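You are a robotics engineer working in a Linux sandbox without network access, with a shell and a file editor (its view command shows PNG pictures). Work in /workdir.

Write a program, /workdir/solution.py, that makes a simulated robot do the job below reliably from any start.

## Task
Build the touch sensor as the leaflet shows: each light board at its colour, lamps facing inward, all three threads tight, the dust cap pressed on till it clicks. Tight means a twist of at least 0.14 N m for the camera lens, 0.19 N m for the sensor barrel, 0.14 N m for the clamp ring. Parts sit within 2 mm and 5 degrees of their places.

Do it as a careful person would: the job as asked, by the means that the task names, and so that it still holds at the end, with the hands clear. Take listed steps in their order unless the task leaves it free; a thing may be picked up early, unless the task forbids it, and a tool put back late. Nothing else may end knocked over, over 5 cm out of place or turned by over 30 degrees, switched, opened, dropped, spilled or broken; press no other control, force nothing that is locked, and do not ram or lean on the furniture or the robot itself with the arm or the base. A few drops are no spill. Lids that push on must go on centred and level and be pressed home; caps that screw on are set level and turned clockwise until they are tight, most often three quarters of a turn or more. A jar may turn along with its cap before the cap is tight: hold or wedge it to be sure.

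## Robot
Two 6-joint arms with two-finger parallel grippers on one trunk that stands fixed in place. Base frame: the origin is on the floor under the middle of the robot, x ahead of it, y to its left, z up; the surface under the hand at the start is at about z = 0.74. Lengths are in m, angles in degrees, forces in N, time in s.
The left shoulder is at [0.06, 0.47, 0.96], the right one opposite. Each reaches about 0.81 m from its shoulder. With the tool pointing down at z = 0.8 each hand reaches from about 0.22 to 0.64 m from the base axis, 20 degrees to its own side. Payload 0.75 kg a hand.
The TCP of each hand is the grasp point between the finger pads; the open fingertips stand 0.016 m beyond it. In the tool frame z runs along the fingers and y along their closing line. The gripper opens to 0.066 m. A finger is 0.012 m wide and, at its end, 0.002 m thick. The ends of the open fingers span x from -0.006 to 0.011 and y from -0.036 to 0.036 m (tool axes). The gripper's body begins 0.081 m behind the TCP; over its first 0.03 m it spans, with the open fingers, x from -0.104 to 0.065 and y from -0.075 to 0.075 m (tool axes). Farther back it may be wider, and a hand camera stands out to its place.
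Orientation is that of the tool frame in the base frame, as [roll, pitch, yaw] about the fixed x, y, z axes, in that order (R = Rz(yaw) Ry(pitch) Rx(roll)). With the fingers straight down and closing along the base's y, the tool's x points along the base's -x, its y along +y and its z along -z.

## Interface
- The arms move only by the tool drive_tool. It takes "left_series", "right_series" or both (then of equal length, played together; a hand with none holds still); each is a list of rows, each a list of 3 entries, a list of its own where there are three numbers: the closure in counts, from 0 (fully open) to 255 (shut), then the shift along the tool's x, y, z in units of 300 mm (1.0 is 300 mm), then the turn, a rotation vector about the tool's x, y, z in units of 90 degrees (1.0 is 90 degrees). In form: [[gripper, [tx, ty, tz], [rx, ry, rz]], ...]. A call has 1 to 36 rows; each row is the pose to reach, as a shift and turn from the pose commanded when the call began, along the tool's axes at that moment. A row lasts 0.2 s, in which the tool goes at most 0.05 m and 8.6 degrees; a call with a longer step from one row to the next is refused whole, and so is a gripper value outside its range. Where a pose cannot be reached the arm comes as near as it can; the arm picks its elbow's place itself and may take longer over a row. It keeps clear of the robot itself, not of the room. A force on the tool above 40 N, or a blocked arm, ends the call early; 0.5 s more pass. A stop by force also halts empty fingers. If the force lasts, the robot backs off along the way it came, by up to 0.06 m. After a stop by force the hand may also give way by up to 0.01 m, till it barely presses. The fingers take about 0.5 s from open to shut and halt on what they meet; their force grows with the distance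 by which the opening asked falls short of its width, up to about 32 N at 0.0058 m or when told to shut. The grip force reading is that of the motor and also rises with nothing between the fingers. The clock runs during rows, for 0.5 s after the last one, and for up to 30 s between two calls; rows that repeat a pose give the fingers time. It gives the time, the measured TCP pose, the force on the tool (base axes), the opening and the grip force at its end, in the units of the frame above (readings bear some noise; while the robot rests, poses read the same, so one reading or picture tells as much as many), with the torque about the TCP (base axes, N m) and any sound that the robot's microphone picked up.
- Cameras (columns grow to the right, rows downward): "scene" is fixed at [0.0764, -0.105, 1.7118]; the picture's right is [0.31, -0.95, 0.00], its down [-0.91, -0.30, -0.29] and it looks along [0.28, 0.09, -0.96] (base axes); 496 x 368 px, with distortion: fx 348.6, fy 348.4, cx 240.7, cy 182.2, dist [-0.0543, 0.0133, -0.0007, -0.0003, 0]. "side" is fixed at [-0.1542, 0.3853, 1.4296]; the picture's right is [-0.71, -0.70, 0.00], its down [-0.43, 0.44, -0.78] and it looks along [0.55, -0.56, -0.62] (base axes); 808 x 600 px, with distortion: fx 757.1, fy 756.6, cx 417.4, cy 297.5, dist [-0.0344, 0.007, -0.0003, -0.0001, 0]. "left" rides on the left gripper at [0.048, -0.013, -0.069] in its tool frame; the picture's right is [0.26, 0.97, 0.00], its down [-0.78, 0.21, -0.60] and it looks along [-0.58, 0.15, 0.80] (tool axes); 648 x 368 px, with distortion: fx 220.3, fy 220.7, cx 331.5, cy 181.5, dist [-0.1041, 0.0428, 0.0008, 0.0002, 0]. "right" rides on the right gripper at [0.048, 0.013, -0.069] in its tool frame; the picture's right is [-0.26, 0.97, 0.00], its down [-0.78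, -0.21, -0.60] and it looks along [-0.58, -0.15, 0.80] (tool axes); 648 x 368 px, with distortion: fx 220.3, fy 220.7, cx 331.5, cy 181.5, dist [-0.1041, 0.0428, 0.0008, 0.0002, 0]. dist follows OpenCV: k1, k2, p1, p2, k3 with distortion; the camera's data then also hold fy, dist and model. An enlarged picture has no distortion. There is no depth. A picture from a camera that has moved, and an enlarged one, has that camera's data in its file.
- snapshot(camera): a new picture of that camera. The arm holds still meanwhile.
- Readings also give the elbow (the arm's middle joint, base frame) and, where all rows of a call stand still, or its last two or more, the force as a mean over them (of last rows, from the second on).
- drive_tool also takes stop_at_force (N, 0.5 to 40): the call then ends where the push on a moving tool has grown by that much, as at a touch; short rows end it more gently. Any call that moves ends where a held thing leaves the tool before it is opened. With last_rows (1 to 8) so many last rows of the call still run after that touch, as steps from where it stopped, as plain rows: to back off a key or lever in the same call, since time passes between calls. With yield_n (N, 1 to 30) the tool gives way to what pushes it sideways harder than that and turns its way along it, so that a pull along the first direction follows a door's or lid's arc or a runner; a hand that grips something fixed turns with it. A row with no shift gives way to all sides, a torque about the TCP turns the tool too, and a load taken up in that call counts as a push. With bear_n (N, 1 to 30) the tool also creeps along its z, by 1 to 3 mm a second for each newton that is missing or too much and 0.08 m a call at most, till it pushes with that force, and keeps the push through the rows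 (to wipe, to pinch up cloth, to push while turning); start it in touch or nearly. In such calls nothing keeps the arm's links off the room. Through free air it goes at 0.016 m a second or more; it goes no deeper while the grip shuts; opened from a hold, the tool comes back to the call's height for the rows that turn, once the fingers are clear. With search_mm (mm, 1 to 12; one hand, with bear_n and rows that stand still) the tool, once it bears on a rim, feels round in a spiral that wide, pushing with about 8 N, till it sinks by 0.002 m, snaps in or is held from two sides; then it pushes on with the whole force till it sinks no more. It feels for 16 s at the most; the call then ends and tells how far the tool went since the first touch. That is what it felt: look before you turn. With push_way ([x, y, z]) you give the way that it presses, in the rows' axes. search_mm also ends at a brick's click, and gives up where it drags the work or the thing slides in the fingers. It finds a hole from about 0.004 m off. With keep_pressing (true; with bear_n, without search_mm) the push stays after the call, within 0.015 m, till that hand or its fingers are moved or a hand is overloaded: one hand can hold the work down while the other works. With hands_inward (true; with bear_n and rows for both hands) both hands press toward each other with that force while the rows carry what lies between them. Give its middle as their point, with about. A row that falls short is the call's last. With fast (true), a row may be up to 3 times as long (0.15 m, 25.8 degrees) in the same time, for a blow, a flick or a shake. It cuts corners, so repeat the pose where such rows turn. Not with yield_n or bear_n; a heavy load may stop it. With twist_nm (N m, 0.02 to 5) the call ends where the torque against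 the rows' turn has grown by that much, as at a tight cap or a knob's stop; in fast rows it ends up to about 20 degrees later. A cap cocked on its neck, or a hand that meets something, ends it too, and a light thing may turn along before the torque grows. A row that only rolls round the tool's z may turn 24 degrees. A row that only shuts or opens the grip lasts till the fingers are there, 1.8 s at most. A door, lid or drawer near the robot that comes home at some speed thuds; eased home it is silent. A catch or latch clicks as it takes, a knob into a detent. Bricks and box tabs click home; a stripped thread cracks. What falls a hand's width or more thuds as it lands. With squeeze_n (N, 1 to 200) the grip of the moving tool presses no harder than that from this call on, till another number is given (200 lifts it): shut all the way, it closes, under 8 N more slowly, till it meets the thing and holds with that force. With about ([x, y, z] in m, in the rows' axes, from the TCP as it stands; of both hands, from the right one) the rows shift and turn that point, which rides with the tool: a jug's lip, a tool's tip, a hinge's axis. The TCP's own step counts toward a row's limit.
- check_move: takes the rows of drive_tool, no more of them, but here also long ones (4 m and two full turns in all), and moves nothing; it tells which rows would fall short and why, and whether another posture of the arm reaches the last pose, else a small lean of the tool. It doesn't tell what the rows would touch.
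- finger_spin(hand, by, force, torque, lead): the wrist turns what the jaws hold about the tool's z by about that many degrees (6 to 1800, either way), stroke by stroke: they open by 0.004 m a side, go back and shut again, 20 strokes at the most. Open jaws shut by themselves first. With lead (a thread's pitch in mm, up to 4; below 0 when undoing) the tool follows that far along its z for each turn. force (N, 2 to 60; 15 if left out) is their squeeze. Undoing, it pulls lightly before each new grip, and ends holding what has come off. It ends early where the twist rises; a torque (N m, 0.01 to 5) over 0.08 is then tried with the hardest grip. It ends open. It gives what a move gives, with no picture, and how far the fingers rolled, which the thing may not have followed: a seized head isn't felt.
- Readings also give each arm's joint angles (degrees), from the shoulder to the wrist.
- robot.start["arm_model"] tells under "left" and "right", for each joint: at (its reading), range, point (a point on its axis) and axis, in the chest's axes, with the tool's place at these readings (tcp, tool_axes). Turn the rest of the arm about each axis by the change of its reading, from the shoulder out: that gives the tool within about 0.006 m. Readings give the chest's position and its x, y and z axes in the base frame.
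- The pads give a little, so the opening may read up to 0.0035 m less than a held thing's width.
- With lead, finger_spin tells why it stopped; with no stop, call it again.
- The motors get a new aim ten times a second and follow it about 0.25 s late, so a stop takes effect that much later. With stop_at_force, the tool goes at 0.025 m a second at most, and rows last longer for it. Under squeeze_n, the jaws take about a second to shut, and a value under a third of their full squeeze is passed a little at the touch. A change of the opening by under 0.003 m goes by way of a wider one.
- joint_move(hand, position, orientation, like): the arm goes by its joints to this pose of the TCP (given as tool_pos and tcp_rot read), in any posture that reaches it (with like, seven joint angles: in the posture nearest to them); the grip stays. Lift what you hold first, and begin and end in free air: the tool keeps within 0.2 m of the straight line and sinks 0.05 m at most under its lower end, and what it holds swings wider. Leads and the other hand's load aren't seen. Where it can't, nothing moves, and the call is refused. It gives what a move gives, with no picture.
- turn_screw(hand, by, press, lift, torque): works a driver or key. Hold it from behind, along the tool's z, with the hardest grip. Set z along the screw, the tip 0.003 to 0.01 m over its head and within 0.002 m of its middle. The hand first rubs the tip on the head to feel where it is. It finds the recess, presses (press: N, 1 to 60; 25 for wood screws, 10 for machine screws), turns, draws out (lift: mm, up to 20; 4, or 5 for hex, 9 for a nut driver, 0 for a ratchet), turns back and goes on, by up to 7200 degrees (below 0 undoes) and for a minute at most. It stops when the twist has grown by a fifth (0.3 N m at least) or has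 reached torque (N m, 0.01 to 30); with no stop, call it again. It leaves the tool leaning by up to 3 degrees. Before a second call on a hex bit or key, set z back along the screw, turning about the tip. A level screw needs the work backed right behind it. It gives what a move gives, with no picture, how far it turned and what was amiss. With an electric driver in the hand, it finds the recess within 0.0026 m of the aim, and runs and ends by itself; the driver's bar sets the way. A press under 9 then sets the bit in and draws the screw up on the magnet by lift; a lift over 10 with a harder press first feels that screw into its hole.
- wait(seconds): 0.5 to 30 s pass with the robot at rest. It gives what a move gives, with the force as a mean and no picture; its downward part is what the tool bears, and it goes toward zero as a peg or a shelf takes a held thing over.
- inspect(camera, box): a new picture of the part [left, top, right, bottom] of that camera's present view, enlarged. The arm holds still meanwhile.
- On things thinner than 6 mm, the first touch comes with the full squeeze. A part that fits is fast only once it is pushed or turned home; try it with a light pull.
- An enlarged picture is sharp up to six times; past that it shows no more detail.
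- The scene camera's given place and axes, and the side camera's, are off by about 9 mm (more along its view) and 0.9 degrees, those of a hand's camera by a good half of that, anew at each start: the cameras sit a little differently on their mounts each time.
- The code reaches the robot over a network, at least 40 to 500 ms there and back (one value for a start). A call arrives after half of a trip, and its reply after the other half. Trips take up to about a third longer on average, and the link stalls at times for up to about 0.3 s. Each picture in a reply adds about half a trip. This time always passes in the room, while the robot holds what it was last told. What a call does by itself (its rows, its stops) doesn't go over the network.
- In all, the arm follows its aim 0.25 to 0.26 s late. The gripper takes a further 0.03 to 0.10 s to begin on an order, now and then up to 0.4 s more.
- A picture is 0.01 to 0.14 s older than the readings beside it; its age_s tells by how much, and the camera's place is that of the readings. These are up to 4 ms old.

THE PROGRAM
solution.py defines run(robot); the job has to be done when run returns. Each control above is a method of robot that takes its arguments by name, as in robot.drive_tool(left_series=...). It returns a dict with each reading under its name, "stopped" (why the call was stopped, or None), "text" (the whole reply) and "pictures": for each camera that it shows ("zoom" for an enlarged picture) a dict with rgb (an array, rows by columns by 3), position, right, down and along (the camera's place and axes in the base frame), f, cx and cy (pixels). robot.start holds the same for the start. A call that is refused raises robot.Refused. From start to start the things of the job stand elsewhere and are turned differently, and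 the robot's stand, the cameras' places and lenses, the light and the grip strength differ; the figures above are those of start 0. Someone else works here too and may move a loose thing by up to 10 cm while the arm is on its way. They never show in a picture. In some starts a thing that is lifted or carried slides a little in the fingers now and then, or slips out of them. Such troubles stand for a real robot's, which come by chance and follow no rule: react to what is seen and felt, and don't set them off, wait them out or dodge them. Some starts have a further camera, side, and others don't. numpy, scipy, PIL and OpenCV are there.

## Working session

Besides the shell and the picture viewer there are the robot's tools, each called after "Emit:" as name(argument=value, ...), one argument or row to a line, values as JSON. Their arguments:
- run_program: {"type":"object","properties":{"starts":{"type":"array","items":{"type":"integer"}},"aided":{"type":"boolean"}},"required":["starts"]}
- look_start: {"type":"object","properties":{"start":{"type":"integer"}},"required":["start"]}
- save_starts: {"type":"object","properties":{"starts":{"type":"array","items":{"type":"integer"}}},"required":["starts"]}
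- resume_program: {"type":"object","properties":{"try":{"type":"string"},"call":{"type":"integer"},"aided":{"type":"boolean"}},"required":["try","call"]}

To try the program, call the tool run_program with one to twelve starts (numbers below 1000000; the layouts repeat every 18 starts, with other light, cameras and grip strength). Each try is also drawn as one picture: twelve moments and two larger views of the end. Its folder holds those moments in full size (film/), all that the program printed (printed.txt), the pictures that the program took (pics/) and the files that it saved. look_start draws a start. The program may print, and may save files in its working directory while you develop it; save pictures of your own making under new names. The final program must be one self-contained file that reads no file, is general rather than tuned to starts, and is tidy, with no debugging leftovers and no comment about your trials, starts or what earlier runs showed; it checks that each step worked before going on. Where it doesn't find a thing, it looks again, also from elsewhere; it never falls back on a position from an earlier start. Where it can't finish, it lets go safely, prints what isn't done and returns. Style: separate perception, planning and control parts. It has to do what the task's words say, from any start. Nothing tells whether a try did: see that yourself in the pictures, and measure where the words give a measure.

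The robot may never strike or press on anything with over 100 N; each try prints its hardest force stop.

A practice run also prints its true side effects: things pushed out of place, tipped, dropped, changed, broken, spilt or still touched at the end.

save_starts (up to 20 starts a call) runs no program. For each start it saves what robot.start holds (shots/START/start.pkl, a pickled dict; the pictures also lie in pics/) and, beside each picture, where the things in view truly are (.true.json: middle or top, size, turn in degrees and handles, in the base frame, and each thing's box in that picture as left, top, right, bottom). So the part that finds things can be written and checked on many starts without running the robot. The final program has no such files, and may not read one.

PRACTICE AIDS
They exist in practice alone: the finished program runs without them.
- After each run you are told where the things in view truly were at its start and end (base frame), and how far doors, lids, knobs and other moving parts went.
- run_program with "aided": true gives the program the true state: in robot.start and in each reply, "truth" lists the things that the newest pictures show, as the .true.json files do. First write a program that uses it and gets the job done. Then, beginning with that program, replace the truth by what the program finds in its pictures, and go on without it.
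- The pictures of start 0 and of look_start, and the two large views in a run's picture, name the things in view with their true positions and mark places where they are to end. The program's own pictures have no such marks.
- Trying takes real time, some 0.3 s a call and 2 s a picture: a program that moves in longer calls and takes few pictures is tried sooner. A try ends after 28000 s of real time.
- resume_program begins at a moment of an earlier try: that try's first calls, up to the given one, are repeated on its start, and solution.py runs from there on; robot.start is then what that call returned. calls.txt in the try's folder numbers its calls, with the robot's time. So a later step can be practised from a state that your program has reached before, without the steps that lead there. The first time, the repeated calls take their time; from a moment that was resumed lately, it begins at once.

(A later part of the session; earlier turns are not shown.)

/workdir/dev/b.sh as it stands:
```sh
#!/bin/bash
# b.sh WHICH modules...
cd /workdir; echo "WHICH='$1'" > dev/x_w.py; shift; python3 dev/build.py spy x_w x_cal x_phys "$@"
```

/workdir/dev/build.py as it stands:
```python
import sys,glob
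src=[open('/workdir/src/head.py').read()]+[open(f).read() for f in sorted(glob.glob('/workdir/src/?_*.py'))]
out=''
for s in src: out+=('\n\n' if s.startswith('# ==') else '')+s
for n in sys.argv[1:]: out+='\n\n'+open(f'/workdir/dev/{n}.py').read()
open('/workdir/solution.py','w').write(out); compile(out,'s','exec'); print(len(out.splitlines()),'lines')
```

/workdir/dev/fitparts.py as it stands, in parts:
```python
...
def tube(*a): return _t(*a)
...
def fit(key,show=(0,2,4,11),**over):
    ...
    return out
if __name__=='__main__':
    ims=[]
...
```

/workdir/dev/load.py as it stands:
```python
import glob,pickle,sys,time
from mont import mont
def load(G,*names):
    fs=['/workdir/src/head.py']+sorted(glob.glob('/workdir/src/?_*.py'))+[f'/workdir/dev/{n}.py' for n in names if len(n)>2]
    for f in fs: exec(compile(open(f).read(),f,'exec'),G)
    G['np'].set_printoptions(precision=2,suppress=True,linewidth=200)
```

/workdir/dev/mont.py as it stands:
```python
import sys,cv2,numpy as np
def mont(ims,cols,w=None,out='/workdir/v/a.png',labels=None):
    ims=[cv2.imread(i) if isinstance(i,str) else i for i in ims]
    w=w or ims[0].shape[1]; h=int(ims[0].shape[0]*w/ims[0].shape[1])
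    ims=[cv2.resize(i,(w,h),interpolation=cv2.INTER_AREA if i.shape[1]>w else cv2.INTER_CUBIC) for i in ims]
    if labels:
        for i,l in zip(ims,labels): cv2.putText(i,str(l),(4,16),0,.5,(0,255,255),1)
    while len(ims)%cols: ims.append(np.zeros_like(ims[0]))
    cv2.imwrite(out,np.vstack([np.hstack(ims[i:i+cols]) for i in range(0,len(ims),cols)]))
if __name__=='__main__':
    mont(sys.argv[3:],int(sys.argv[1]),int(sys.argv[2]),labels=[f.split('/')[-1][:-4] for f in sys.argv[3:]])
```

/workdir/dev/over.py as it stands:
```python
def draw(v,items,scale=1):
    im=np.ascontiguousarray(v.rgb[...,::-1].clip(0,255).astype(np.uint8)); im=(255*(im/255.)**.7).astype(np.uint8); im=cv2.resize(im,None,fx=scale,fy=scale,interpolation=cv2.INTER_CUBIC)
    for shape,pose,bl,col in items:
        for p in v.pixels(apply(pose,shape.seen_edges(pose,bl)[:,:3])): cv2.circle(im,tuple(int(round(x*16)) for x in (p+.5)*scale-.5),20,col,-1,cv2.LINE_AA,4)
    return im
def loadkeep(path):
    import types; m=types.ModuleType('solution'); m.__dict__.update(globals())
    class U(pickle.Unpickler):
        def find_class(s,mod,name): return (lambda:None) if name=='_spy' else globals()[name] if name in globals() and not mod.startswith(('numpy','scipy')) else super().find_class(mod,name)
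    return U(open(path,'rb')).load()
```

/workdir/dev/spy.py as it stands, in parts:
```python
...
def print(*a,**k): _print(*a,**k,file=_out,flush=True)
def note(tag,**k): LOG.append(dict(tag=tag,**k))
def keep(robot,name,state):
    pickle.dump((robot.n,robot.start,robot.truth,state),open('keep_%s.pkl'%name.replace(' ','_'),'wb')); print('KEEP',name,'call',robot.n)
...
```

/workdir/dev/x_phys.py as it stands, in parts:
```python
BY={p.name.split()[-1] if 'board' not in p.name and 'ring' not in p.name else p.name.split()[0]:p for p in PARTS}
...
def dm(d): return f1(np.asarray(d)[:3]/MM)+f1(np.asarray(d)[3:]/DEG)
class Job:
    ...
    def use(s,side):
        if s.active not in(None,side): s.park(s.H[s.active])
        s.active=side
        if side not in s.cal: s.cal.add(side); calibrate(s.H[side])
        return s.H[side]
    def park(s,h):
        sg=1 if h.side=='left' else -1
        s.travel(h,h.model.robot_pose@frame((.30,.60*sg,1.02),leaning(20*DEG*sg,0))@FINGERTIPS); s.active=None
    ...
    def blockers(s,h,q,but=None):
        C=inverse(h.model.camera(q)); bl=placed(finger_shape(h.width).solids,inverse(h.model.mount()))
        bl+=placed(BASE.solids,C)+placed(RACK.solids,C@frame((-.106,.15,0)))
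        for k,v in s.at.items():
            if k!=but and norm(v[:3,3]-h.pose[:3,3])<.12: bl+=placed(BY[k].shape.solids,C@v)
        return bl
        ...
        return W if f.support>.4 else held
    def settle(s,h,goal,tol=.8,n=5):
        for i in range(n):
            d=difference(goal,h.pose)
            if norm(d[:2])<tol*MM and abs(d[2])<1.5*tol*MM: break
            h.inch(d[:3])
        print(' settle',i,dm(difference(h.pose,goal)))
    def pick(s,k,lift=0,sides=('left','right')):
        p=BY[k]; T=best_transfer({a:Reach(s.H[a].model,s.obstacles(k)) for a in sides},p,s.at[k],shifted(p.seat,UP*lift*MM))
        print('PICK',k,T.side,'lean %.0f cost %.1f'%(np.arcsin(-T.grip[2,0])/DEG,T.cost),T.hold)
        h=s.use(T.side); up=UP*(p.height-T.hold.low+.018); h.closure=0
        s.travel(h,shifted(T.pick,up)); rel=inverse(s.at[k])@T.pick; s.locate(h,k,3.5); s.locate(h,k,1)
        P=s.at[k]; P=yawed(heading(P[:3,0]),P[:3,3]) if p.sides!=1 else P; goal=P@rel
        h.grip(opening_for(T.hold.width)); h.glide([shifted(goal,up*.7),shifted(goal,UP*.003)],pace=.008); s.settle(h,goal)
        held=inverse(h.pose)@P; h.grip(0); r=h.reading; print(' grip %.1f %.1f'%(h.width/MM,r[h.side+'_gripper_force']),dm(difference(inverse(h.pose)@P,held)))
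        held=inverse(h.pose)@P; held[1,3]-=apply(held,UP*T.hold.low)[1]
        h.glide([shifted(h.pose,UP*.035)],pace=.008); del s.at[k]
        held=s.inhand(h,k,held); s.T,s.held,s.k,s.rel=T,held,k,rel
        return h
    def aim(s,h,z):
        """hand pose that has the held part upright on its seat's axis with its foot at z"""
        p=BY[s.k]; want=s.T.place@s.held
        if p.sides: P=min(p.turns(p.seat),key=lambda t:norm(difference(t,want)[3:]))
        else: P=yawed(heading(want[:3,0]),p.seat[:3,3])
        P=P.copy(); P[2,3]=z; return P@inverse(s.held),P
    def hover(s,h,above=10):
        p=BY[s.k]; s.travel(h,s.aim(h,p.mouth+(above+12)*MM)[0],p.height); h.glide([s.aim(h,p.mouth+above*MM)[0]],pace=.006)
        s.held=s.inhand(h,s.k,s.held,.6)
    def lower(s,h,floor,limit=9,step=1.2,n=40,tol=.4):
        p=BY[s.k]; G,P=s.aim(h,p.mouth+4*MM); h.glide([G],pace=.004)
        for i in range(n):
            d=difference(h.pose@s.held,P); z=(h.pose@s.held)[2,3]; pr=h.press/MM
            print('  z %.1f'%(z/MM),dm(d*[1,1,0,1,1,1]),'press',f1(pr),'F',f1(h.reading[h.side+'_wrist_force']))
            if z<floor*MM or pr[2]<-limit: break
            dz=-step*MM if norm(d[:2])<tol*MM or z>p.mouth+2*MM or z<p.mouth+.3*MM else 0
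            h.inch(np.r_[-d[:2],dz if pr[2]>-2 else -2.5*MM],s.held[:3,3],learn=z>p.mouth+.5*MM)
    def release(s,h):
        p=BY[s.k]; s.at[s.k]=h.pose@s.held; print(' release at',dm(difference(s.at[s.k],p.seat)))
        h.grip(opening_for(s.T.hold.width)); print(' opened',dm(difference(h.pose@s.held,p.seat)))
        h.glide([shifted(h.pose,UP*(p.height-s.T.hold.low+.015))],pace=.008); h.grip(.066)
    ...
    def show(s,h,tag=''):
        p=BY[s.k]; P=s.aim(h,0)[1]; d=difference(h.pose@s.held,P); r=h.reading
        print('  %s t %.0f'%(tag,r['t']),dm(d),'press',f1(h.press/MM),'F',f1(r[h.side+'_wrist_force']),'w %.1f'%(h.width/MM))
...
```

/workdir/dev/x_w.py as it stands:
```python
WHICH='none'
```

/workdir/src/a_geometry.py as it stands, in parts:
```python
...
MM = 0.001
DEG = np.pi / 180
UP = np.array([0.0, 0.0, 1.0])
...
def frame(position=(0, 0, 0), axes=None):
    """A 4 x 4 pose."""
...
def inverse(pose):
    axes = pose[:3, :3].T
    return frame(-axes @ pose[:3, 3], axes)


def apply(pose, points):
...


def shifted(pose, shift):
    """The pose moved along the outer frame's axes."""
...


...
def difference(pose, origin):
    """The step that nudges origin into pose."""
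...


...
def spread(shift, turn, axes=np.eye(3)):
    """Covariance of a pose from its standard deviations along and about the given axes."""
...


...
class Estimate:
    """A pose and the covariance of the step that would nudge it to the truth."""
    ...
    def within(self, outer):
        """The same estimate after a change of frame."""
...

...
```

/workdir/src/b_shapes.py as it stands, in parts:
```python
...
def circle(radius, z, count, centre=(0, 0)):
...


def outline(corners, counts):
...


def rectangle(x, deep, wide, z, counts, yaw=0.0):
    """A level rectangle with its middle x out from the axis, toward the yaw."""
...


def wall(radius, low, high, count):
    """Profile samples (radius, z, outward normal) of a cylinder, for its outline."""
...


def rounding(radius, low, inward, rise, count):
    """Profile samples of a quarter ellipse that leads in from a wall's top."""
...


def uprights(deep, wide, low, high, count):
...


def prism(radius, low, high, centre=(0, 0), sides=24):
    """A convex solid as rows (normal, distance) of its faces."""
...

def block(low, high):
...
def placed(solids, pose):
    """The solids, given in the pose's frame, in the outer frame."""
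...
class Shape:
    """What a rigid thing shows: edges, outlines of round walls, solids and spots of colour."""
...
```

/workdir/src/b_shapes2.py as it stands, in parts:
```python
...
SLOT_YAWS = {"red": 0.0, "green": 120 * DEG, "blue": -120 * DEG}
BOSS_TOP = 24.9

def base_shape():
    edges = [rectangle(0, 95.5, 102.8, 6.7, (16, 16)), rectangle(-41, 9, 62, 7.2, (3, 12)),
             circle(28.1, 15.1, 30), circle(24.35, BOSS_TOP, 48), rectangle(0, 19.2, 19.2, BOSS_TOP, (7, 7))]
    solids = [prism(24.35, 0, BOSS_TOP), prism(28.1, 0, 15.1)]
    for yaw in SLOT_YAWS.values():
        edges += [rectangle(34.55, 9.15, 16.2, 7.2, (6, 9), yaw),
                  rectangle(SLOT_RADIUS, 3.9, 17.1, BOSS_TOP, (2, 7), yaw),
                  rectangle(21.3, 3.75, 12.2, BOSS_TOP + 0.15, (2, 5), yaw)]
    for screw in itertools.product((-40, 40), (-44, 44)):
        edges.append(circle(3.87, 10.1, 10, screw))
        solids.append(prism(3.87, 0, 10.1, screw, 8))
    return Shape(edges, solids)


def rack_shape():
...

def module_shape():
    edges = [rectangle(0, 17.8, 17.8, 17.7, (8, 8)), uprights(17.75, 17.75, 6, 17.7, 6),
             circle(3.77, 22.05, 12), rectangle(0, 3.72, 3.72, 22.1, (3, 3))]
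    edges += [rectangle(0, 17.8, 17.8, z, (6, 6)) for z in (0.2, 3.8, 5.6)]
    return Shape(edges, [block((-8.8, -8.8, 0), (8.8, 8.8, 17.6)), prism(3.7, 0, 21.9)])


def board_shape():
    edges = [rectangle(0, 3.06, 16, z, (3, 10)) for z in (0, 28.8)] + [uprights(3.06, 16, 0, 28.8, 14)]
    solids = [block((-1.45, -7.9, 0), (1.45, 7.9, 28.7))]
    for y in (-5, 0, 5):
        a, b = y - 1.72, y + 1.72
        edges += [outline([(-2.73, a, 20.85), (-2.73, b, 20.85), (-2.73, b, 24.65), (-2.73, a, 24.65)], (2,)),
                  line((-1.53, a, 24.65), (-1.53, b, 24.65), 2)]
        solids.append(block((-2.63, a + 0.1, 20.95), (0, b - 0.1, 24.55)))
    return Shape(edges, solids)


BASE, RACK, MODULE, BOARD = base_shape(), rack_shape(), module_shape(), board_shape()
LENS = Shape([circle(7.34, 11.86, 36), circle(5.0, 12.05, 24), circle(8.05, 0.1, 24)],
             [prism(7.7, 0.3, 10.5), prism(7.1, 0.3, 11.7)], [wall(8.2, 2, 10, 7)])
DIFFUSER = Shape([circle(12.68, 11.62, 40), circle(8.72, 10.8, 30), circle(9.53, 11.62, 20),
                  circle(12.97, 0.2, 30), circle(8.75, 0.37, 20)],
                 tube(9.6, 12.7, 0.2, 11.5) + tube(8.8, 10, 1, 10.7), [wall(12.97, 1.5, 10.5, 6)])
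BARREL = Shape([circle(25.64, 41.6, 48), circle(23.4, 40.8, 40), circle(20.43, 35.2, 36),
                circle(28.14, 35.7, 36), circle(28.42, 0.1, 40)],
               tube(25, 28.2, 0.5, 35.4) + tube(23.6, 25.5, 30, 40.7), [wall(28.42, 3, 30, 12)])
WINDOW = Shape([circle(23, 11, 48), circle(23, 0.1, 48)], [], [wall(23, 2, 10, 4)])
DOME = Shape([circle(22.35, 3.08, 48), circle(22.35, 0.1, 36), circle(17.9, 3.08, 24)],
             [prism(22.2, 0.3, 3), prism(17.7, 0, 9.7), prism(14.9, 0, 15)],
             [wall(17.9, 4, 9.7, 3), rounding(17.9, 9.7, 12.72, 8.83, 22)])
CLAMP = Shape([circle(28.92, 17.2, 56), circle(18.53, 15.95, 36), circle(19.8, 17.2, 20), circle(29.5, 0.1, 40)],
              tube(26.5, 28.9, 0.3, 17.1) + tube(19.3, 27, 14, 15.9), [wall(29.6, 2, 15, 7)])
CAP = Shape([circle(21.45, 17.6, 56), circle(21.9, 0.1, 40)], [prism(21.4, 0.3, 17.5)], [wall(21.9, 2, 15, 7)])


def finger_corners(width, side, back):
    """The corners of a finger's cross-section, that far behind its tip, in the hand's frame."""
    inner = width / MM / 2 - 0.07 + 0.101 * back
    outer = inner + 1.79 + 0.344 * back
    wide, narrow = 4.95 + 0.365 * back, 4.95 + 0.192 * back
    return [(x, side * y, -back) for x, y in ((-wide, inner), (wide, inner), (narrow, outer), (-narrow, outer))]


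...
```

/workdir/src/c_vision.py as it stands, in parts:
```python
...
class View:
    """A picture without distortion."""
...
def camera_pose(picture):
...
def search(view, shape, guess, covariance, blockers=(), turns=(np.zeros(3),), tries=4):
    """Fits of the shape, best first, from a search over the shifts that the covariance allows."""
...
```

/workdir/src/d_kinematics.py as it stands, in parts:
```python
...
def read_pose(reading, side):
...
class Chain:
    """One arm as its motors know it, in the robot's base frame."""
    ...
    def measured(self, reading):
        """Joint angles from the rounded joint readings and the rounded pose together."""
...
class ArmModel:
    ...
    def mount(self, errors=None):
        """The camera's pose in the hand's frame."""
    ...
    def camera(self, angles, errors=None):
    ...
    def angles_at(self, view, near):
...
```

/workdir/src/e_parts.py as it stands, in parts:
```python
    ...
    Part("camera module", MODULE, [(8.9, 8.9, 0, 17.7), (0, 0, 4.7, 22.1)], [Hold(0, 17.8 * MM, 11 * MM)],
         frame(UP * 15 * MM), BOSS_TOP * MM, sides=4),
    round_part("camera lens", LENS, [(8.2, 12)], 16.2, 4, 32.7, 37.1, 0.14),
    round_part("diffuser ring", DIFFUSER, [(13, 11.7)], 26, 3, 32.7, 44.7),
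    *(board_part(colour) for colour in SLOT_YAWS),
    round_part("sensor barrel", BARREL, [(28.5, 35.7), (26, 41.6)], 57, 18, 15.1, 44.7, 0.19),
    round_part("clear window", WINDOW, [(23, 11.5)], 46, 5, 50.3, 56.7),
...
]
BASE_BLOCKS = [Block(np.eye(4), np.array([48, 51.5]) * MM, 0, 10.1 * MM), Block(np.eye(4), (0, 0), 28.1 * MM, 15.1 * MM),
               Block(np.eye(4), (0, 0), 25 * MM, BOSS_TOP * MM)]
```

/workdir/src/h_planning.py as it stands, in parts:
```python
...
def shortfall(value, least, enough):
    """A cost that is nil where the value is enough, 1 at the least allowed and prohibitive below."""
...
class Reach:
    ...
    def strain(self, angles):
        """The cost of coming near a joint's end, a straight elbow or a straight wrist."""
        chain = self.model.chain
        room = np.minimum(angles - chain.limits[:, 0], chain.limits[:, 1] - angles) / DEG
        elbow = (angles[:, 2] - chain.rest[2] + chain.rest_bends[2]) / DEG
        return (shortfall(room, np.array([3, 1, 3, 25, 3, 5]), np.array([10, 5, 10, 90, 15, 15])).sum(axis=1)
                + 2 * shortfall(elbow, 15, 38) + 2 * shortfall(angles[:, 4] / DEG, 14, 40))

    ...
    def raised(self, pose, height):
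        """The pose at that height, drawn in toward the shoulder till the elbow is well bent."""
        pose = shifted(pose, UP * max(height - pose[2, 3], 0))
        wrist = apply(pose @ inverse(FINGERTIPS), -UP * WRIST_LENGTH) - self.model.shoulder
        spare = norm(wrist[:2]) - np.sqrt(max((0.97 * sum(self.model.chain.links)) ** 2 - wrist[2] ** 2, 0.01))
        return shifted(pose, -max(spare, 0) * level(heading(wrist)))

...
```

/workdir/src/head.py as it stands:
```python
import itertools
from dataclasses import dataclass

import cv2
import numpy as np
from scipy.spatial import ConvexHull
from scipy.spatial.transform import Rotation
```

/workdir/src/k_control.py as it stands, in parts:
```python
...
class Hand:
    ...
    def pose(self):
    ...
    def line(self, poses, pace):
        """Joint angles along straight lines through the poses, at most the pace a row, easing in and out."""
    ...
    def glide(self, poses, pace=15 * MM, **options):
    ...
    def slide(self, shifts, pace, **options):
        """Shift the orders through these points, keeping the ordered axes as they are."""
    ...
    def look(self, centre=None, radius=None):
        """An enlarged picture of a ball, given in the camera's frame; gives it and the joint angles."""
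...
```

View /workdir/v/a.png

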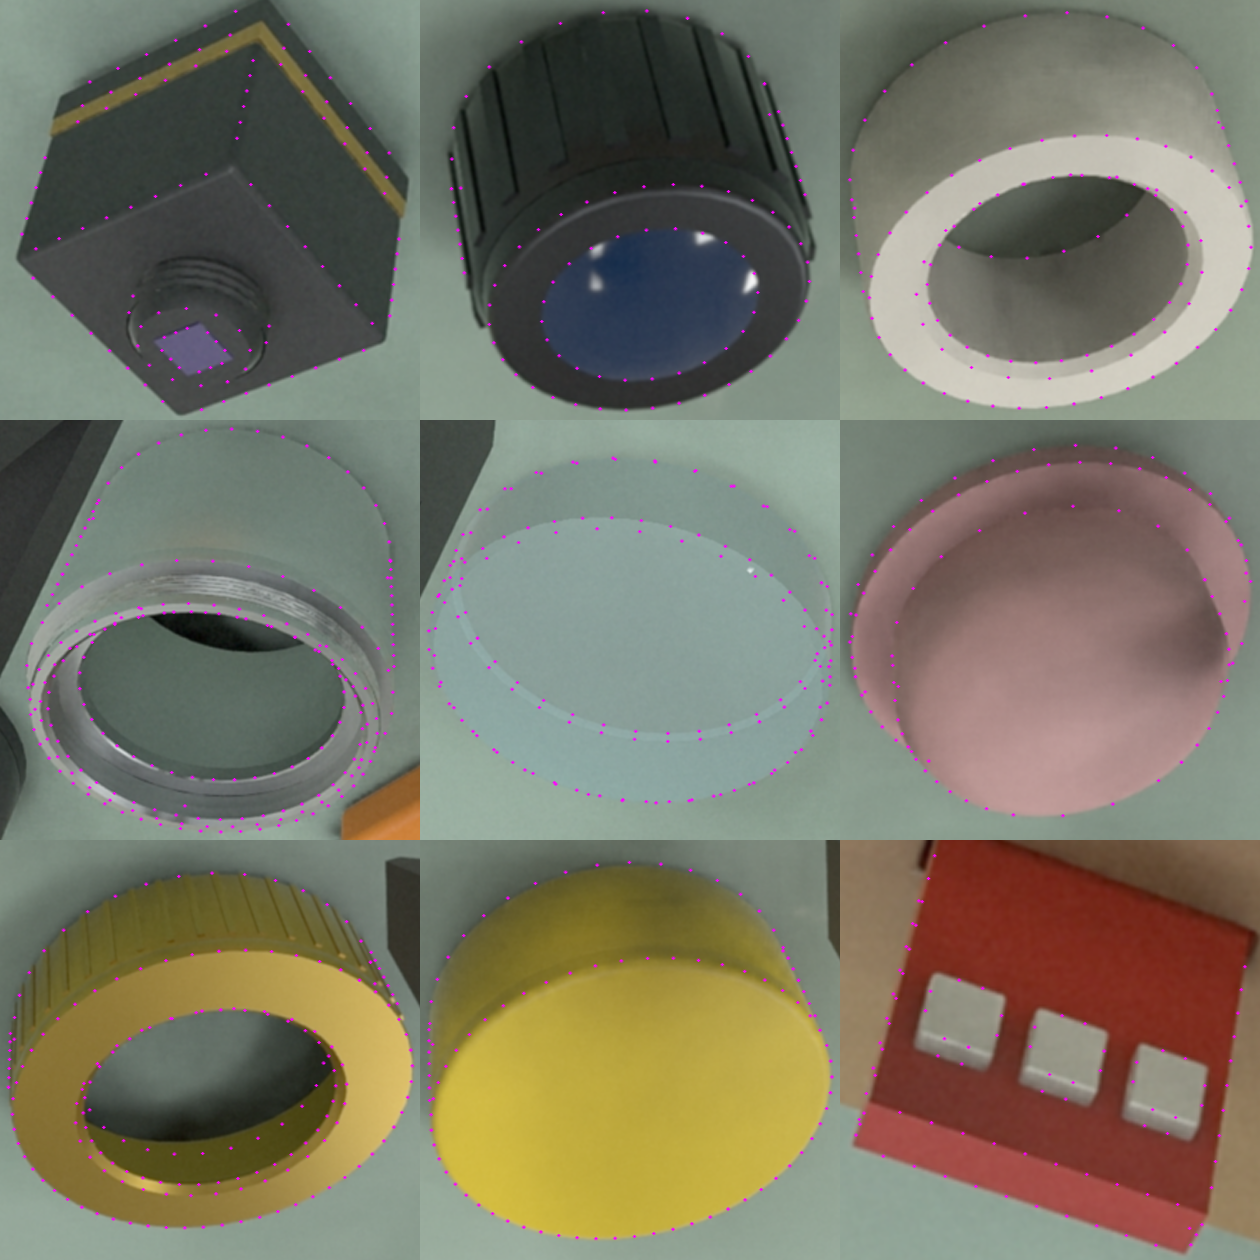

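```bash
cd /workdir; python3 - <<'E'
import sys; sys.argv=['x']; exec(open('dev/fitparts.py').read().split("if __name__")[0]); fit('clamp',(2,),hl=7.3,rb=29.4)
p='src/b_shapes2.py'; s=open(p).read()
a=s.index('def module_shape'); b=s.index('def finger_corners')
s=s[:a]+'''def module_shape():
    edges = [rectangle(0, 17.8, 17.8, 17.84, (8, 8)), uprights(17.7, 17.7, 6.5, 17, 6),
             circle(3.7, 22.1, 12), rectangle(0, 3.72, 3.72, 22.3, (3, 3))]
    edges += [rectangle(0, 17.88, 17.88, z, (6, 6)) for z in (1.46, 4.02, 5.71)]
    return Shape(edges, [block((-8.75, -8.75, 0), (8.75, 8.75, 17.7)), prism(4.5, 0, 20.8), prism(3.6, 0, 21.9)])


def board_shape():
    edges = [rectangle(0, 3.06, 15.93, z, (3, 10)) for z in (0, 29)] + [uprights(3.06, 15.93, 0, 29, 14)]
    solids = [block((-1.45, -7.9, 0), (1.45, 7.9, 28.9))]
    for y in (-4.95, 0, 4.95):
        a, b = y - 1.68, y + 1.68
        edges += [outline([(-2.69, a, 21.07), (-2.69, b, 21.07), (-2.69, b, 24.95), (-2.69, a, 24.95)], (2,)),
                  line((-1.53, a, 24.95), (-1.53, b, 24.95), 2)]
        solids.append(block((-2.6, a + 0.1, 21.17), (0, b - 0.1, 24.85)))
    return Shape(edges, solids)


BASE, RACK, MODULE, BOARD = base_shape(), rack_shape(), module_shape(), board_shape()
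LENS = Shape([circle(7.46, 11.77, 36), circle(5.03, 12.03, 24), circle(8.0, 0, 24)],
             [prism(7.7, 0.3, 9), prism(7.3, 0.3, 11.6)], [wall(8.26, 2, 8, 7)])
DIFFUSER = Shape([circle(12.68, 12.04, 40), circle(8.72, 11.22, 30), circle(9.53, 12.04, 20),
                  circle(12.99, 0.48, 30), circle(8.73, 0.8, 20)],
                 tube(9.6, 12.6, 0.2, 11.8) + tube(8.8, 10, 1, 11), [wall(12.99, 1.5, 10.5, 6)])
BARREL = Shape([circle(25.61, 42, 48), circle(24.16, 42, 36), circle(23.36, 41.16, 40), circle(20.51, 35.53, 36),
                circle(28.11, 36.05, 36), circle(28.42, 0.5, 40)],
               tube(25, 28.2, 0.5, 35.5) + tube(23.6, 25.5, 30, 41) + tube(20.6, 25, 33, 35.4), [wall(28.42, 3, 30, 12)])
WINDOW = Shape([circle(22.96, 11.18, 48), circle(22.15, 11.98, 32), circle(22.96, 0.75, 32), circle(22.2, 0, 32)],
               [], [wall(22.96, 2, 10, 4)])
DOME = Shape([circle(22.51, 2.97, 48), circle(22.6, 0.3, 36), circle(18.03, 2.97, 24)],
             [prism(22.2, 0.3, 2.9), prism(17.7, 0, 9.7), prism(14.9, 0, 15)],
             [wall(18.03, 4, 9.7, 3), rounding(18.03, 9.67, 11.81, 8.47, 22)])
CLAMP = Shape([circle(28.92, 17.97, 56), circle(18.57, 16.69, 36), circle(19.79, 17.97, 30), circle(29.1, 0.1, 40)],
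              tube(26.5, 28.7, 0.3, 17.8) + tube(18.8, 27, 8, 16.6), [wall(29.58, 2, 14, 7)])
CAP = Shape([circle(21.63, 17.17, 56), circle(21.7, 0.3, 40)], [prism(21.3, 0.3, 17.1)], [wall(21.76, 2, 14, 7)])


'''+s[b:]
s=s.replace('BOSS_TOP = 24.9','BOSS_TOP = 25.7').replace('102.8, 6.7','102.8, 7.5').replace('62, 7.2','62, 8').replace('28.1, 15.1','28.1, 15.9').replace('0, 15.1)','0, 15.9)').replace('16.2, 7.2','16.2, 8').replace('10.1','10.9')
open(p,'w').write(s)
E
cat > /tmp/a.py <<'E'
import sys; sys.path.insert(0,'/workdir/dev')
from load import *; load(globals(),'over','x_phys')
n,start,truth,J=loadkeep('/workdir/runs/014_start8/keep_mod.pkl'); h=J.H[J.active]; M=h.model
L=pickle.load(open('/workdir/runs/022_start8/log.pkl','rb')); ims=[]
for i,e in enumerate(L):
    if e['tag']=='fit':
        c=L[i-1]; v=View(c['pics']['zoom']); q=M.angles_at(v,h.angles); C=M.camera(q); bl=e['bl'][:2]
        F=search(v,MODULE,e['pose'],spread(1.2*MM,1.5*DEG),bl,tries=4)
        for f in F[:2]: print(round(f.support,2),f.count,dm(difference(C@f.pose,C@e['pose'])))
        ims.append(draw(v,[(MODULE,F[0].pose,bl,(255,0,255))],2)[100:620,380:960])
mont(ims[:2],2)
E
python3 /tmp/a.py
```

```text
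median res 0.177 n 2478 {'rt': 28.92, 'h': 17.97, 'ri': 18.56, 'hi': 16.69, 'rc': 19.79, 'hl': 7.3, 'rb': 29.03, 'z0': 0.02, 'r': 29.58}
clamp 17 support 0.82 free rms [0.11 0.14 0.17 0.17 0.12 0.  ] prior dev [0.16 0.17 0.19]
0.73 84 [-0.  -0.1 -0.2][-0.2  0.1 -0.1]
0.73 84 [-0.  -0.1 -0.2][-0.2  0.1 -0.1]
0.74 83 [ 0.  -0.4 -0.5][ 0.3  0.2 -1.1]
0.73 83 [-0.  -0.1 -0.2][-0.1  0.1 -0.2]
0.72 84 [-0.  -0.1 -0.2][-0.1  0.1 -0.2]
0.72 84 [-0.  -0.1 -0.2][-0.1  0.1 -0.2]
0.71 84 [-0.  -0.1 -0.2][-0.1  0.2 -0.2]
0.71 84 [-0.  -0.1 -0.2][-0.1  0.1 -0.2]
```

View /workdir/v/a.png

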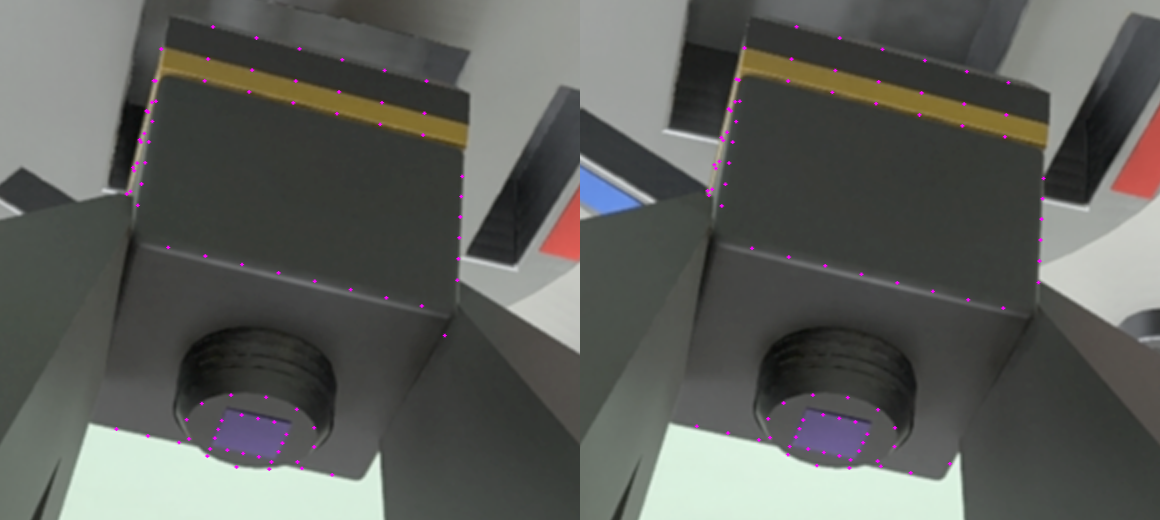

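```bash
cd /workdir; python3 - <<'E'
p='src/e_parts.py'; s=open(p).read()
s=s.replace('frame(UP * 15 * MM)','frame(UP * 17.8 * MM)').replace('16.2, 4, 32.7, 37.1','16.2, 4, 35.6, 39.9').replace('26, 3, 32.7, 44.7','26, 3, 35.6, 47.7').replace('57, 18, 15.1, 44.7','57, 18, 15.9, 47.7').replace('10.1 * MM','10.9 * MM').replace('15.1 * MM','15.9 * MM').replace('0, 14]','0, 16]').replace('28.8)]','29)]')
open(p,'w').write(s)
p='src/h_planning.py'; s=open(p).read()
s=s.replace('2 * shortfall(elbow, 15, 38)','2 * shortfall(elbow, 30, 52)').replace('0.97 * sum','0.91 * sum')
open(p,'w').write(s)
E
cat >> dev/x_phys.py <<'E'
    def both(s,h):
        p=BY[s.k]; c=apply(inverse(h.model.mount())@s.held,UP*p.height/2); v,q=h.look(c,max(np.hypot(p.radius,p.height/2)+4*MM,.03)); C=h.model.camera(q)
        e=Estimate(s.held,spread(.8*MM,1.5*DEG)).within(inverse(h.model.mount())); bl=s.blockers(h,q,s.k); f=search(v,p.shape,e.pose,e.covariance,bl)[0]
        b=search(v,BASE,inverse(C),spread(1*MM,.4*DEG),bl[:2]+placed(p.shape.solids,f.pose)+bl[2+len(BASE.solids):])[0]; note('both',k=s.k,pose=f.pose,base=b.pose,bl=bl,n=s.robot.n)
        print('   both %.2f %.2f'%(f.support,b.support),'slip',dm(difference(C@f.pose,C@e.pose)),'flex',dm(difference(inverse(b.pose)@inverse(h.model.mount()),C@inverse(h.model.mount()))),'part',dm(difference(inverse(b.pose)@f.pose,s.aim(h,0)[1])))
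        if f.support>.45: s.held=h.model.mount()@f.pose
    def at_(s,h,z,off=(0,0)): return shifted(s.aim(h,z*MM)[0],np.r_[off,0]*MM)
E
cat > dev/x_1.py <<'E'
def go(robot):
    J=Job(robot); J.use('left'); J.use('right'); J.park(J.H['right']); keep(robot,'cal',J)
    h=J.pick('module'); J.hover(h); keep(robot,'mod',J); J.both(h)
    for off in((0,0),(2,0),(-2,0),(0,2),(0,-2),(0,0)):
        h.glide([J.at_(h,35),J.at_(h,29)],pace=.004); h.glide([J.at_(h,21.5)],pace=.001); J.show(h,'down')
        if (h.pose@J.held)[2,3]<.0235:
            h.glide([J.at_(h,20.5,off)],pace=.001); J.show(h,str(off))
        J.both(h); h.glide([shifted(h.pose,UP*.015)],pace=.004)
E
dev/b.sh none x_1
```

```text
1249 lines
```

Emit:
run_program(
  starts=[8,11],
  aided=true,
)

```text
start 8: the program ran to its end; ended at 115 s after 54 calls; force stops 0; side effects: none; picture: runs/024_start8/film.png
truly, at the start (base frame, m): camera module middle [0.35, -0.057, 0.751], turned 165.0 degrees; diffuser ring middle [0.586, -0.026, 0.746], turned 165.0 degrees; red light board middle [0.392, 0.102, 0.76], turned -90.0 degrees; green light board middle [0.392, 0.198, 0.76], turned -90.0 degrees; blue light board middle [0.392, 0.15, 0.76], turned -90.0 degrees; clear window middle [0.383, 0.044, 0.746], turned -87.0 degrees; gel dome middle [0.369, -0.238, 0.749], turned 180.0 degrees; camera lens middle [0.474, -0.229, 0.746], turned -177.0 degrees; sensor barrel middle [0.406, -0.152, 0.761], turned -76.0 degrees; clamp ring middle [0.55, 0.099, 0.749], turned -60.0 degrees; dust cap middle [0.521, -0.161, 0.749], turned 170.0 degrees; tennis ball middle [0.573, 0.255, 0.777], turned -90.0 degrees; orange plug middle [0.494, 0.358, 0.746], turned -90.0 degrees;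 orange lead middle [0.396, 0.4, 0.743]; orange plug middle [0.494, 0.442, 0.746], turned -90.0 degrees
truly, at the end (base frame, m): camera module middle [0.35, -0.057, 0.751], turned 165.0 degrees; diffuser ring middle [0.586, -0.026, 0.746], turned 165.0 degrees; red light board middle [0.392, 0.102, 0.76], turned -90.0 degrees; green light board middle [0.392, 0.198, 0.76], turned -90.0 degrees; blue light board middle [0.392, 0.15, 0.76], turned -90.0 degrees; clear window middle [0.383, 0.044, 0.746], turned -87.0 degrees; gel dome middle [0.369, -0.238, 0.749], turned 180.0 degrees; camera lens middle [0.474, -0.229, 0.746], turned -177.0 degrees; sensor barrel middle [0.406, -0.152, 0.761], turned -76.0 degrees; clamp ring middle [0.55, 0.099, 0.749], turned -60.0 degrees; dust cap middle [0.521, -0.161, 0.749], turned 170.0 degrees; tennis ball middle [0.573, 0.255, 0.777], turned -90.0 degrees; white cloth tray middle [0.558, -0.425, 0.757], turned -90.0 degrees; sensor leaflet middle [0.766, 0.021, 0.873], turned -90.0 degrees; orange plug middle [0.494, 0.358, 0.746], turned -90.0 degrees
nt call last):
  File "solution.py", line 1093, in spied
    try: go(s)
         ~~^^^
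  File "solution.py", line 1244, in go
    h=J.pick('module'); J.hover(h); keep(robot,'mod',J); J.both(h)
  File "solution.py", line 1198, in pick
    h.grip(opening_for(T.hold.width)); h.glide([shifted(goal,up*.7),shifted(goal,UP*.003)],pace=.008); s.settle(h,goal)
                                                                                                       ~~~~~~~~^^^^^^^^
  File "solution.py", line 1190, in settle
    h.inch(d[:3])
    ^^^^^^
AttributeError: 'Hand' object has no attribute 'inch'

real 111 s, cpu 3 s

start 11: the program ran to its end; ended at 114 s after 55 calls; force stops 0; side effects: none; picture: runs/024_start11/film.png
truly, at the start (base frame, m): camera module middle [0.38, 0.271, 0.751], turned -83.0 degrees; diffuser ring middle [0.377, 0.157, 0.746], turned 157.0 degrees; red light board middle [0.342, 0.152, 0.76], turned -90.0 degrees; green light board middle [0.342, 0.248, 0.76], turned -90.0 degrees; blue light board middle [0.342, 0.2, 0.76], turned -90.0 degrees; clear window middle [0.278, -0.124, 0.746], turned 85.0 degrees; gel dome middle [0.368, -0.135, 0.749], turned 93.0 degrees; camera lens middle [0.564, 0.031, 0.746], turned -127.0 degrees; sensor barrel middle [0.418, 0.337, 0.761], turned 59.0 degrees; clamp ring middle [0.421, -0.055, 0.749], turned 165.0 degrees; dust cap middle [0.469, -0.167, 0.749], turned 20.0 degrees; tennis ball middle [0.523, 0.305, 0.777], turned -90.0 degrees; orange plug middle [0.444, 0.408, 0.746], turned -90.0 degrees; orange lead middle [0.346, 0.45, 0.743]; orange plug middle [0.444, 0.492, 0.746], turned -90.0 degrees; green plug middle [0.445, 0.551, 0.747], turned -90.0 degrees
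truly, at the end (base frame, m): camera module middle [0.38, 0.271, 0.751], turned -83.0 degrees; diffuser ring middle [0.377, 0.157, 0.746], turned 157.0 degrees; red light board middle [0.342, 0.152, 0.76], turned -90.0 degrees; green light board middle [0.342, 0.248, 0.76], turned -90.0 degrees; blue light board middle [0.342, 0.2, 0.76], turned -90.0 degrees; clear window middle [0.278, -0.124, 0.746], turned 85.0 degrees; gel dome middle [0.368, -0.135, 0.749], turned 93.0 degrees; camera lens middle [0.564, 0.031, 0.746], turned -127.0 degrees; sensor barrel middle [0.418, 0.337, 0.761], turned 59.0 degrees; clamp ring middle [0.421, -0.055, 0.749], turned 165.0 degrees; dust cap middle [0.469, -0.167, 0.749], turned 20.0 degrees; tennis ball middle [0.523, 0.305, 0.777], turned -90.0 degrees; orange plug middle [0.444, 0.408, 0.746], turned -90.0 degrees; orange lead middle [0.346, 0.45, 0.743]; orange plug middle [0.444, 0.492, 0.746], turned -90.0 degrees; green plug middle [0.445, 0.551, 0.747], turned -90.0 degrees
nt call last):
  File "solution.py", line 1093, in spied
    try: go(s)
         ~~^^^
  File "solution.py", line 1244, in go
    h=J.pick('module'); J.hover(h); keep(robot,'mod',J); J.both(h)
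  File "solution.py", line 1198, in pick
    h.grip(opening_for(T.hold.width)); h.glide([shifted(goal,up*.7),shifted(goal,UP*.003)],pace=.008); s.settle(h,goal)
                                                                                                       ~~~~~~~~^^^^^^^^
  File "solution.py", line 1190, in settle
    h.inch(d[:3])
    ^^^^^^
AttributeError: 'Hand' object has no attribute 'inch'

real 110 s, cpu 4 s
```

```bash
cd /workdir; for s in 8 11; do sed -n '/KEEP cal/,$p' runs/024_start$s/out.txt | sed 's/press.*//' | cut -c1-150; done
```

```text
KEEP cal call 48
PICK module left lean 35 cost 0.7 Hold(azimuth=0, width=0.0178, low=0.011)
 travel None [-0.4  2.8 -4.9][0.5 0.3 0.2] [ 70.2  48.3  73.2 -38.5  44.4  83.8]
 locate module 0.90 110 [-0.2  0.1  0. ][ 0.2 -0.2  0.3] at [-148.2  -56.9    0. ][ -0.3  -0.3 165.3]
 locate module 0.85 110 [-0.1  0.   0.1][-0.1 -0.1  0. ] at [-148.3  -56.8    0.1][ -0.5  -0.2 165.3]
Traceback (most recent call last):
  File "solution.py", line 1093, in spied
    try: go(s)
         ~~^^^
  File "solution.py", line 1244, in go
    h=J.pick('module'); J.hover(h); keep(robot,'mod',J); J.both(h)
  File "solution.py", line 1198, in pick
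    h.grip(opening_for(T.hold.width)); h.glide([shifted(goal,up*.7),shifted(goal,UP*.003)],pace=.008); s.settle(h,goal)
                                                                                                       ~~~~~~~~^^^^^^^^
  File "solution.py", line 1190, in settle
    h.inch(d[:3])
    ^^^^^^
AttributeError: 'Hand' object has no attribute 'inch'

KEEP cal call 49
PICK module left lean 10 cost 0.0 Hold(azimuth=0, width=0.0178, low=0.011)
 travel None [-0.3 -0.9  0.2][-0.1  0.1 -0.1] [  28.3   25.4  109.1   10.6   51.6 -149.9]
 locate module 0.70 110 [-0.5 -0.9 -0.5][-1.  -0.5  1.5] at [-68.5 220.1  -0.5][ -0.4  -1.2 -81.5]
 locate module 0.67 110 [0.4 0.6 1. ][ 0.9  0.4 -1.7] at [-68.1 220.6   0.5][ -0.   -0.2 -83.2]
Traceback (most recent call last):
  File "solution.py", line 1093, in spied
    try: go(s)
         ~~^^^
  File "solution.py", line 1244, in go
    h=J.pick('module'); J.hover(h); keep(robot,'mod',J); J.both(h)
  File "solution.py", line 1198, in pick
    h.grip(opening_for(T.hold.width)); h.glide([shifted(goal,up*.7),shifted(goal,UP*.003)],pace=.008); s.settle(h,goal)
                                                                                                       ~~~~~~~~^^^^^^^^
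  File "solution.py", line 1190, in settle
    h.inch(d[:3])
    ^^^^^^
AttributeError: 'Hand' object has no attribute 'inch'
```

```bash
cd /workdir; python3 - <<'E'
p='dev/x_phys.py'; s=open(p).read()
a=s.index('    def settle'); b=s.index('    def pick')
s=s[:a]+'''    def settle(s,h,goal):
        for i in range(3):
            d=difference(goal,h.pose)
            if d[2]>-1.2*MM: break
            h.slide([d[:3]*[.7,.7,1]+UP*.5*MM],2*MM)
        print(' settle',i,dm(difference(h.pose,goal)))
'''+s[b:]
a=s.index('    def lower'); b=s.index('    def release'); s=s[:a]+s[b:]
open(p,'w').write(s)
E
sed -i "s/J=Job(robot); J.use('left').*/J=restore(robot,f'\/workdir\/runs\/{WHICH}\/keep_cal.pkl')/" dev/x_1.py; dev/b.sh 024_start8 x_1
```

```text
1241 lines
```

Emit:
resume_program(
  try="024_start8",
  call=48,
  aided=true,
)

```text
start 8: the program ran to its end; ended at 178 s after 39 calls; force stops 0; side effects: ts camera is still touched; picture: runs/025_start8/film.png
truly, at the start (base frame, m): camera module middle [0.35, -0.057, 0.751], turned 165.0 degrees; diffuser ring middle [0.586, -0.026, 0.746], turned 165.0 degrees; red light board middle [0.392, 0.102, 0.76], turned -90.0 degrees; green light board middle [0.392, 0.198, 0.76], turned -90.0 degrees; blue light board middle [0.392, 0.15, 0.76], turned -90.0 degrees; clear window middle [0.383, 0.044, 0.746], turned -87.0 degrees; gel dome middle [0.369, -0.238, 0.749], turned 180.0 degrees; camera lens middle [0.474, -0.229, 0.746], turned -177.0 degrees; sensor barrel middle [0.406, -0.152, 0.761], turned -76.0 degrees; clamp ring middle [0.55, 0.099, 0.749], turned -60.0 degrees; dust cap middle [0.521, -0.161, 0.749], turned 170.0 degrees; tennis ball middle [0.573, 0.255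, 0.777], turned -90.0 degrees; orange plug middle [0.494, 0.358, 0.746], turned -90.0 degrees; orange lead middle [0.396, 0.4, 0.743]; orange plug middle [0.494, 0.442, 0.746], turned -90.0 degrees
truly, at the end (base frame, m): camera module middle [0.501, -0.003, 0.796], turned 90.0 degrees; diffuser ring middle [0.586, -0.026, 0.746], turned 165.0 degrees; red light board middle [0.392, 0.102, 0.76], turned -90.0 degrees; green light board middle [0.392, 0.198, 0.76], turned -90.0 degrees; blue light board middle [0.392, 0.15, 0.76], turned -90.0 degrees; clear window middle [0.383, 0.044, 0.746], turned -87.0 degrees; gel dome middle [0.369, -0.238, 0.749], turned 180.0 degrees; camera lens middle [0.474, -0.229, 0.746], turned -177.0 degrees; sensor barrel middle [0.406, -0.152, 0.761], turned -76.0 degrees; clamp ring middle [0.55, 0.099, 0.749], turned -60.0 degrees; dust cap middle [0.521, -0.161, 0.749], turned 170.0 degrees; sensor leaflet middle [0.766, 0.021, 0.873], turned -90.0 degrees; tennis ball middle [0.573, 0.255, 0.777], turned -90.0 degrees; orange plug middle [0.494, 0.358, 0.746], turned -90.0 degrees; orange lead middle [0.396, 0.4, 0.743]; white cloth tray middle [0.558, -0.425, 0.757], turned -90.0 degrees
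real 106 s, cpu 2 s
```

```bash
cd /workdir; cat runs/025_start8/out.txt | sed 's/press.*//' | cut -c1-150
```

```text
PICK module left lean 35 cost 0.7 Hold(azimuth=0, width=0.0178, low=0.011)
 travel None [-0.4  2.9 -4.7][0.5 0.3 0.2] [ 70.2  48.3  73.3 -38.5  44.4  83.8]
 locate module 0.91 110 [-0.4  0.1  0. ][ 0.1 -0.2  0.3] at [-148.4  -56.9    0. ][ -0.3  -0.2 165.3]
 locate module 0.85 110 [-0.1  0.   0.1][-0.  -0.1  0. ] at [-148.5  -56.9    0.1][ -0.4  -0.2 165.3]
 settle 1 [-0.4 -0.6  0. ][-0.3 -0.   0. ]
 grip 16.9 32.0 [-0.4  1.4  0.2][-0.2 -0.3  0.2]
 inhand module 0.81 83 [ 0.6 -0.3  0.6][ 0.3 -0.4 -0.2] sd [0.8 0.4 1.5][2.1 2.4 2. ] w 16.9
 travel None [-0.8  2.  -1.4][ 0.3  0.1 -0.3] [ 37.8  53.2  58.1  36.7  49.8 -66.7]
 inhand module 0.74 83 [0.3 0.1 0. ][-0.3  1.  -0.1] sd [0.9 0.4 1.5][2.1 2.6 2.1] w 16.9
KEEP mod call 61
   both 0.84 0.85 slip [0.3 0.  0. ][-0.1 -0.8  1.2] flex [-0.  -0.2 -0.1][0.  0.1 0. ] part [ 0.   0.2 34.6][ 1.2 -0.8  1.2]
  down t 134 [ 1.9 -0.3 25.4][-0.1 -0.4 -0. ] 
   both 0.90 0.85 slip [ 0. -0.  0.][-0. -0. -0.] flex [ 0.  -0.2 -0. ][-0.1  0.   0. ] part [ 1.4 -1.5 25.8][-0.3 -0.2 -0.1]
  down t 142 [ 1.9  0.6 24.7][-0.   0.2  0.2] 
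   both 0.90 0.85 slip [-0. -0. -0.][ 0.  -0.   0.1] flex [-0.3 -0.1 -0.2][-0.1  0.   0. ] part [ 1.2 -0.9 25.3][-0.2  0.3  0.3]
  down t 150 [ 1.5  0.7 24.4][ 0.1 -0.1 -0.1] 
   both 0.90 0.86 slip [ 0.  0. -0.][0.1 0.1 0. ] flex [ 0.  -0.1 -0.1][-0.1  0.1  0. ] part [ 0.9 -0.6 25.1][ 0.1  0.1 -0.1]
  down t 158 [ 1.1  1.3 20.6][ 0.1 -0.1  0.1] 
  (0, 2) t 160 [ 0.4  1.9 20.9][ 0.2 -0.1 -0.1] 
   both 0.88 0.82 slip [ 0. -0. -0.][0.  0.  0.1] flex [-0.   0.  -0.2][-0.1  0.1  0. ] part [-0.1  0.5 21.2][0.1 0.1 0. ]
  down t 167 [ 1.6 -2.7 24.9][-0.3 -0.2 -0.1] 
   both 0.88 0.84 slip [ 0.1 -0.2 -0. ][-0.6 -0.2 -0.2] flex [ 0.  -0.  -0.2][-0.1  0.1  0. ] part [ 1.2 -4.4 25.7][-1.  -0.3 -0.2]
  down t 175 [ 1.6  0.7 24.3][-0.   0.   0.1] 
   both 0.87 0.85 slip [-0. -0.  0.][-0.1 -0.  -0.1] flex [-0.1  0.  -0. ][-0.1  0.   0. ] part [ 0.9 -0.7 24.9][-0.2  0.2  0. ]
```

```bash
cd /workdir; cat > /tmp/a.py <<'E'
import sys; sys.path.insert(0,'/workdir/dev')
from load import *; load(globals(),'over','x_phys')
for run in('024_start8','024_start11','023_start2'):
    L=pickle.load(open(f'/workdir/runs/{run}/log.pkl','rb')); s0=L[0]['r']; last=s0
    for side in('left','right'):
        K=Chain(s0,side); m=inverse(read_pose(s0,side))@camera_pose(s0['pictures'][side]); print(run,side,'start mount',(m[:3,3]/MM).round(2),dm(difference(K.pose(K.measured(s0)),read_pose(s0,side)))); out=[]; fk=[]
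        for e in L:
            if e['tag']!='call': continue
            if e['name']!='inspect': last=e['r']; fk.append(difference(K.pose(K.measured(last)),read_pose(last,side))[:3]/MM)
            elif e['args']['camera']==side:
                out.append((inverse(read_pose(last,side))@camera_pose(e['pics']['zoom']))[:3,3]/MM); keys=list(e['r'])
        print('   ',np.median(out,0),np.std(out,0),'fk',np.std(fk,0))
print(keys,s0['pictures']['left'].keys())
E
python3 /tmp/a.py
```

```text
024_start8 left start mount [ 48.96 -13.16 -69.3 ] [-0.  0. -0.][-0.  0.  0.]
    [ 48.21 -13.47 -69.61] [0.44 0.23 0.27] fk [0.02 0.02 0.01]
024_start8 right start mount [ 49.36  12.46 -69.49] [0. 0. 0.][-0.  0.  0.]
    [ 48.95  13.76 -69.58] [0.55 0.8  0.33] fk [0.02 0.02 0.02]
024_start11 left start mount [ 48.18 -13.1  -69.28] [ 0. -0.  0.][0. 0. 0.]
    [ 47.96 -13.25 -69.31] [0.43 0.44 0.14] fk [0.02 0.02 0.02]
024_start11 right start mount [ 48.94  12.26 -69.08] [-0.1 -0.1 -0. ][ 0.1 -0.1 -0.1]
    [ 48.78  13.2  -69.48] [0.35 0.54 0.2 ] fk [0.02 0.03 0.01]
023_start2 left start mount [ 48.59 -12.07 -69.59] [-0. -0.  0.][-0.  0.  0.]
    [ 48.45 -12.64 -69.45] [0.25 0.64 0.35] fk [0.02 0.02 0.02]
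023_start2 right start mount [ 49.06  13.84 -69.03] [-0. -0. -0.][ 0.1  0.  -0. ]
    [ 47.81  13.98 -69.09] [0.9  0.53 0.41] fk [0.02 0.02 0.02]
['stopped', 'text', '2.45 times; it has an f, cx and cy of its own', 'truth'] dict_keys(['position', 'right', 'down', 'along', 'f', 'cx', 'cy', 'fy', 'dist', 'model', 'age_s', 'rgb'])
```

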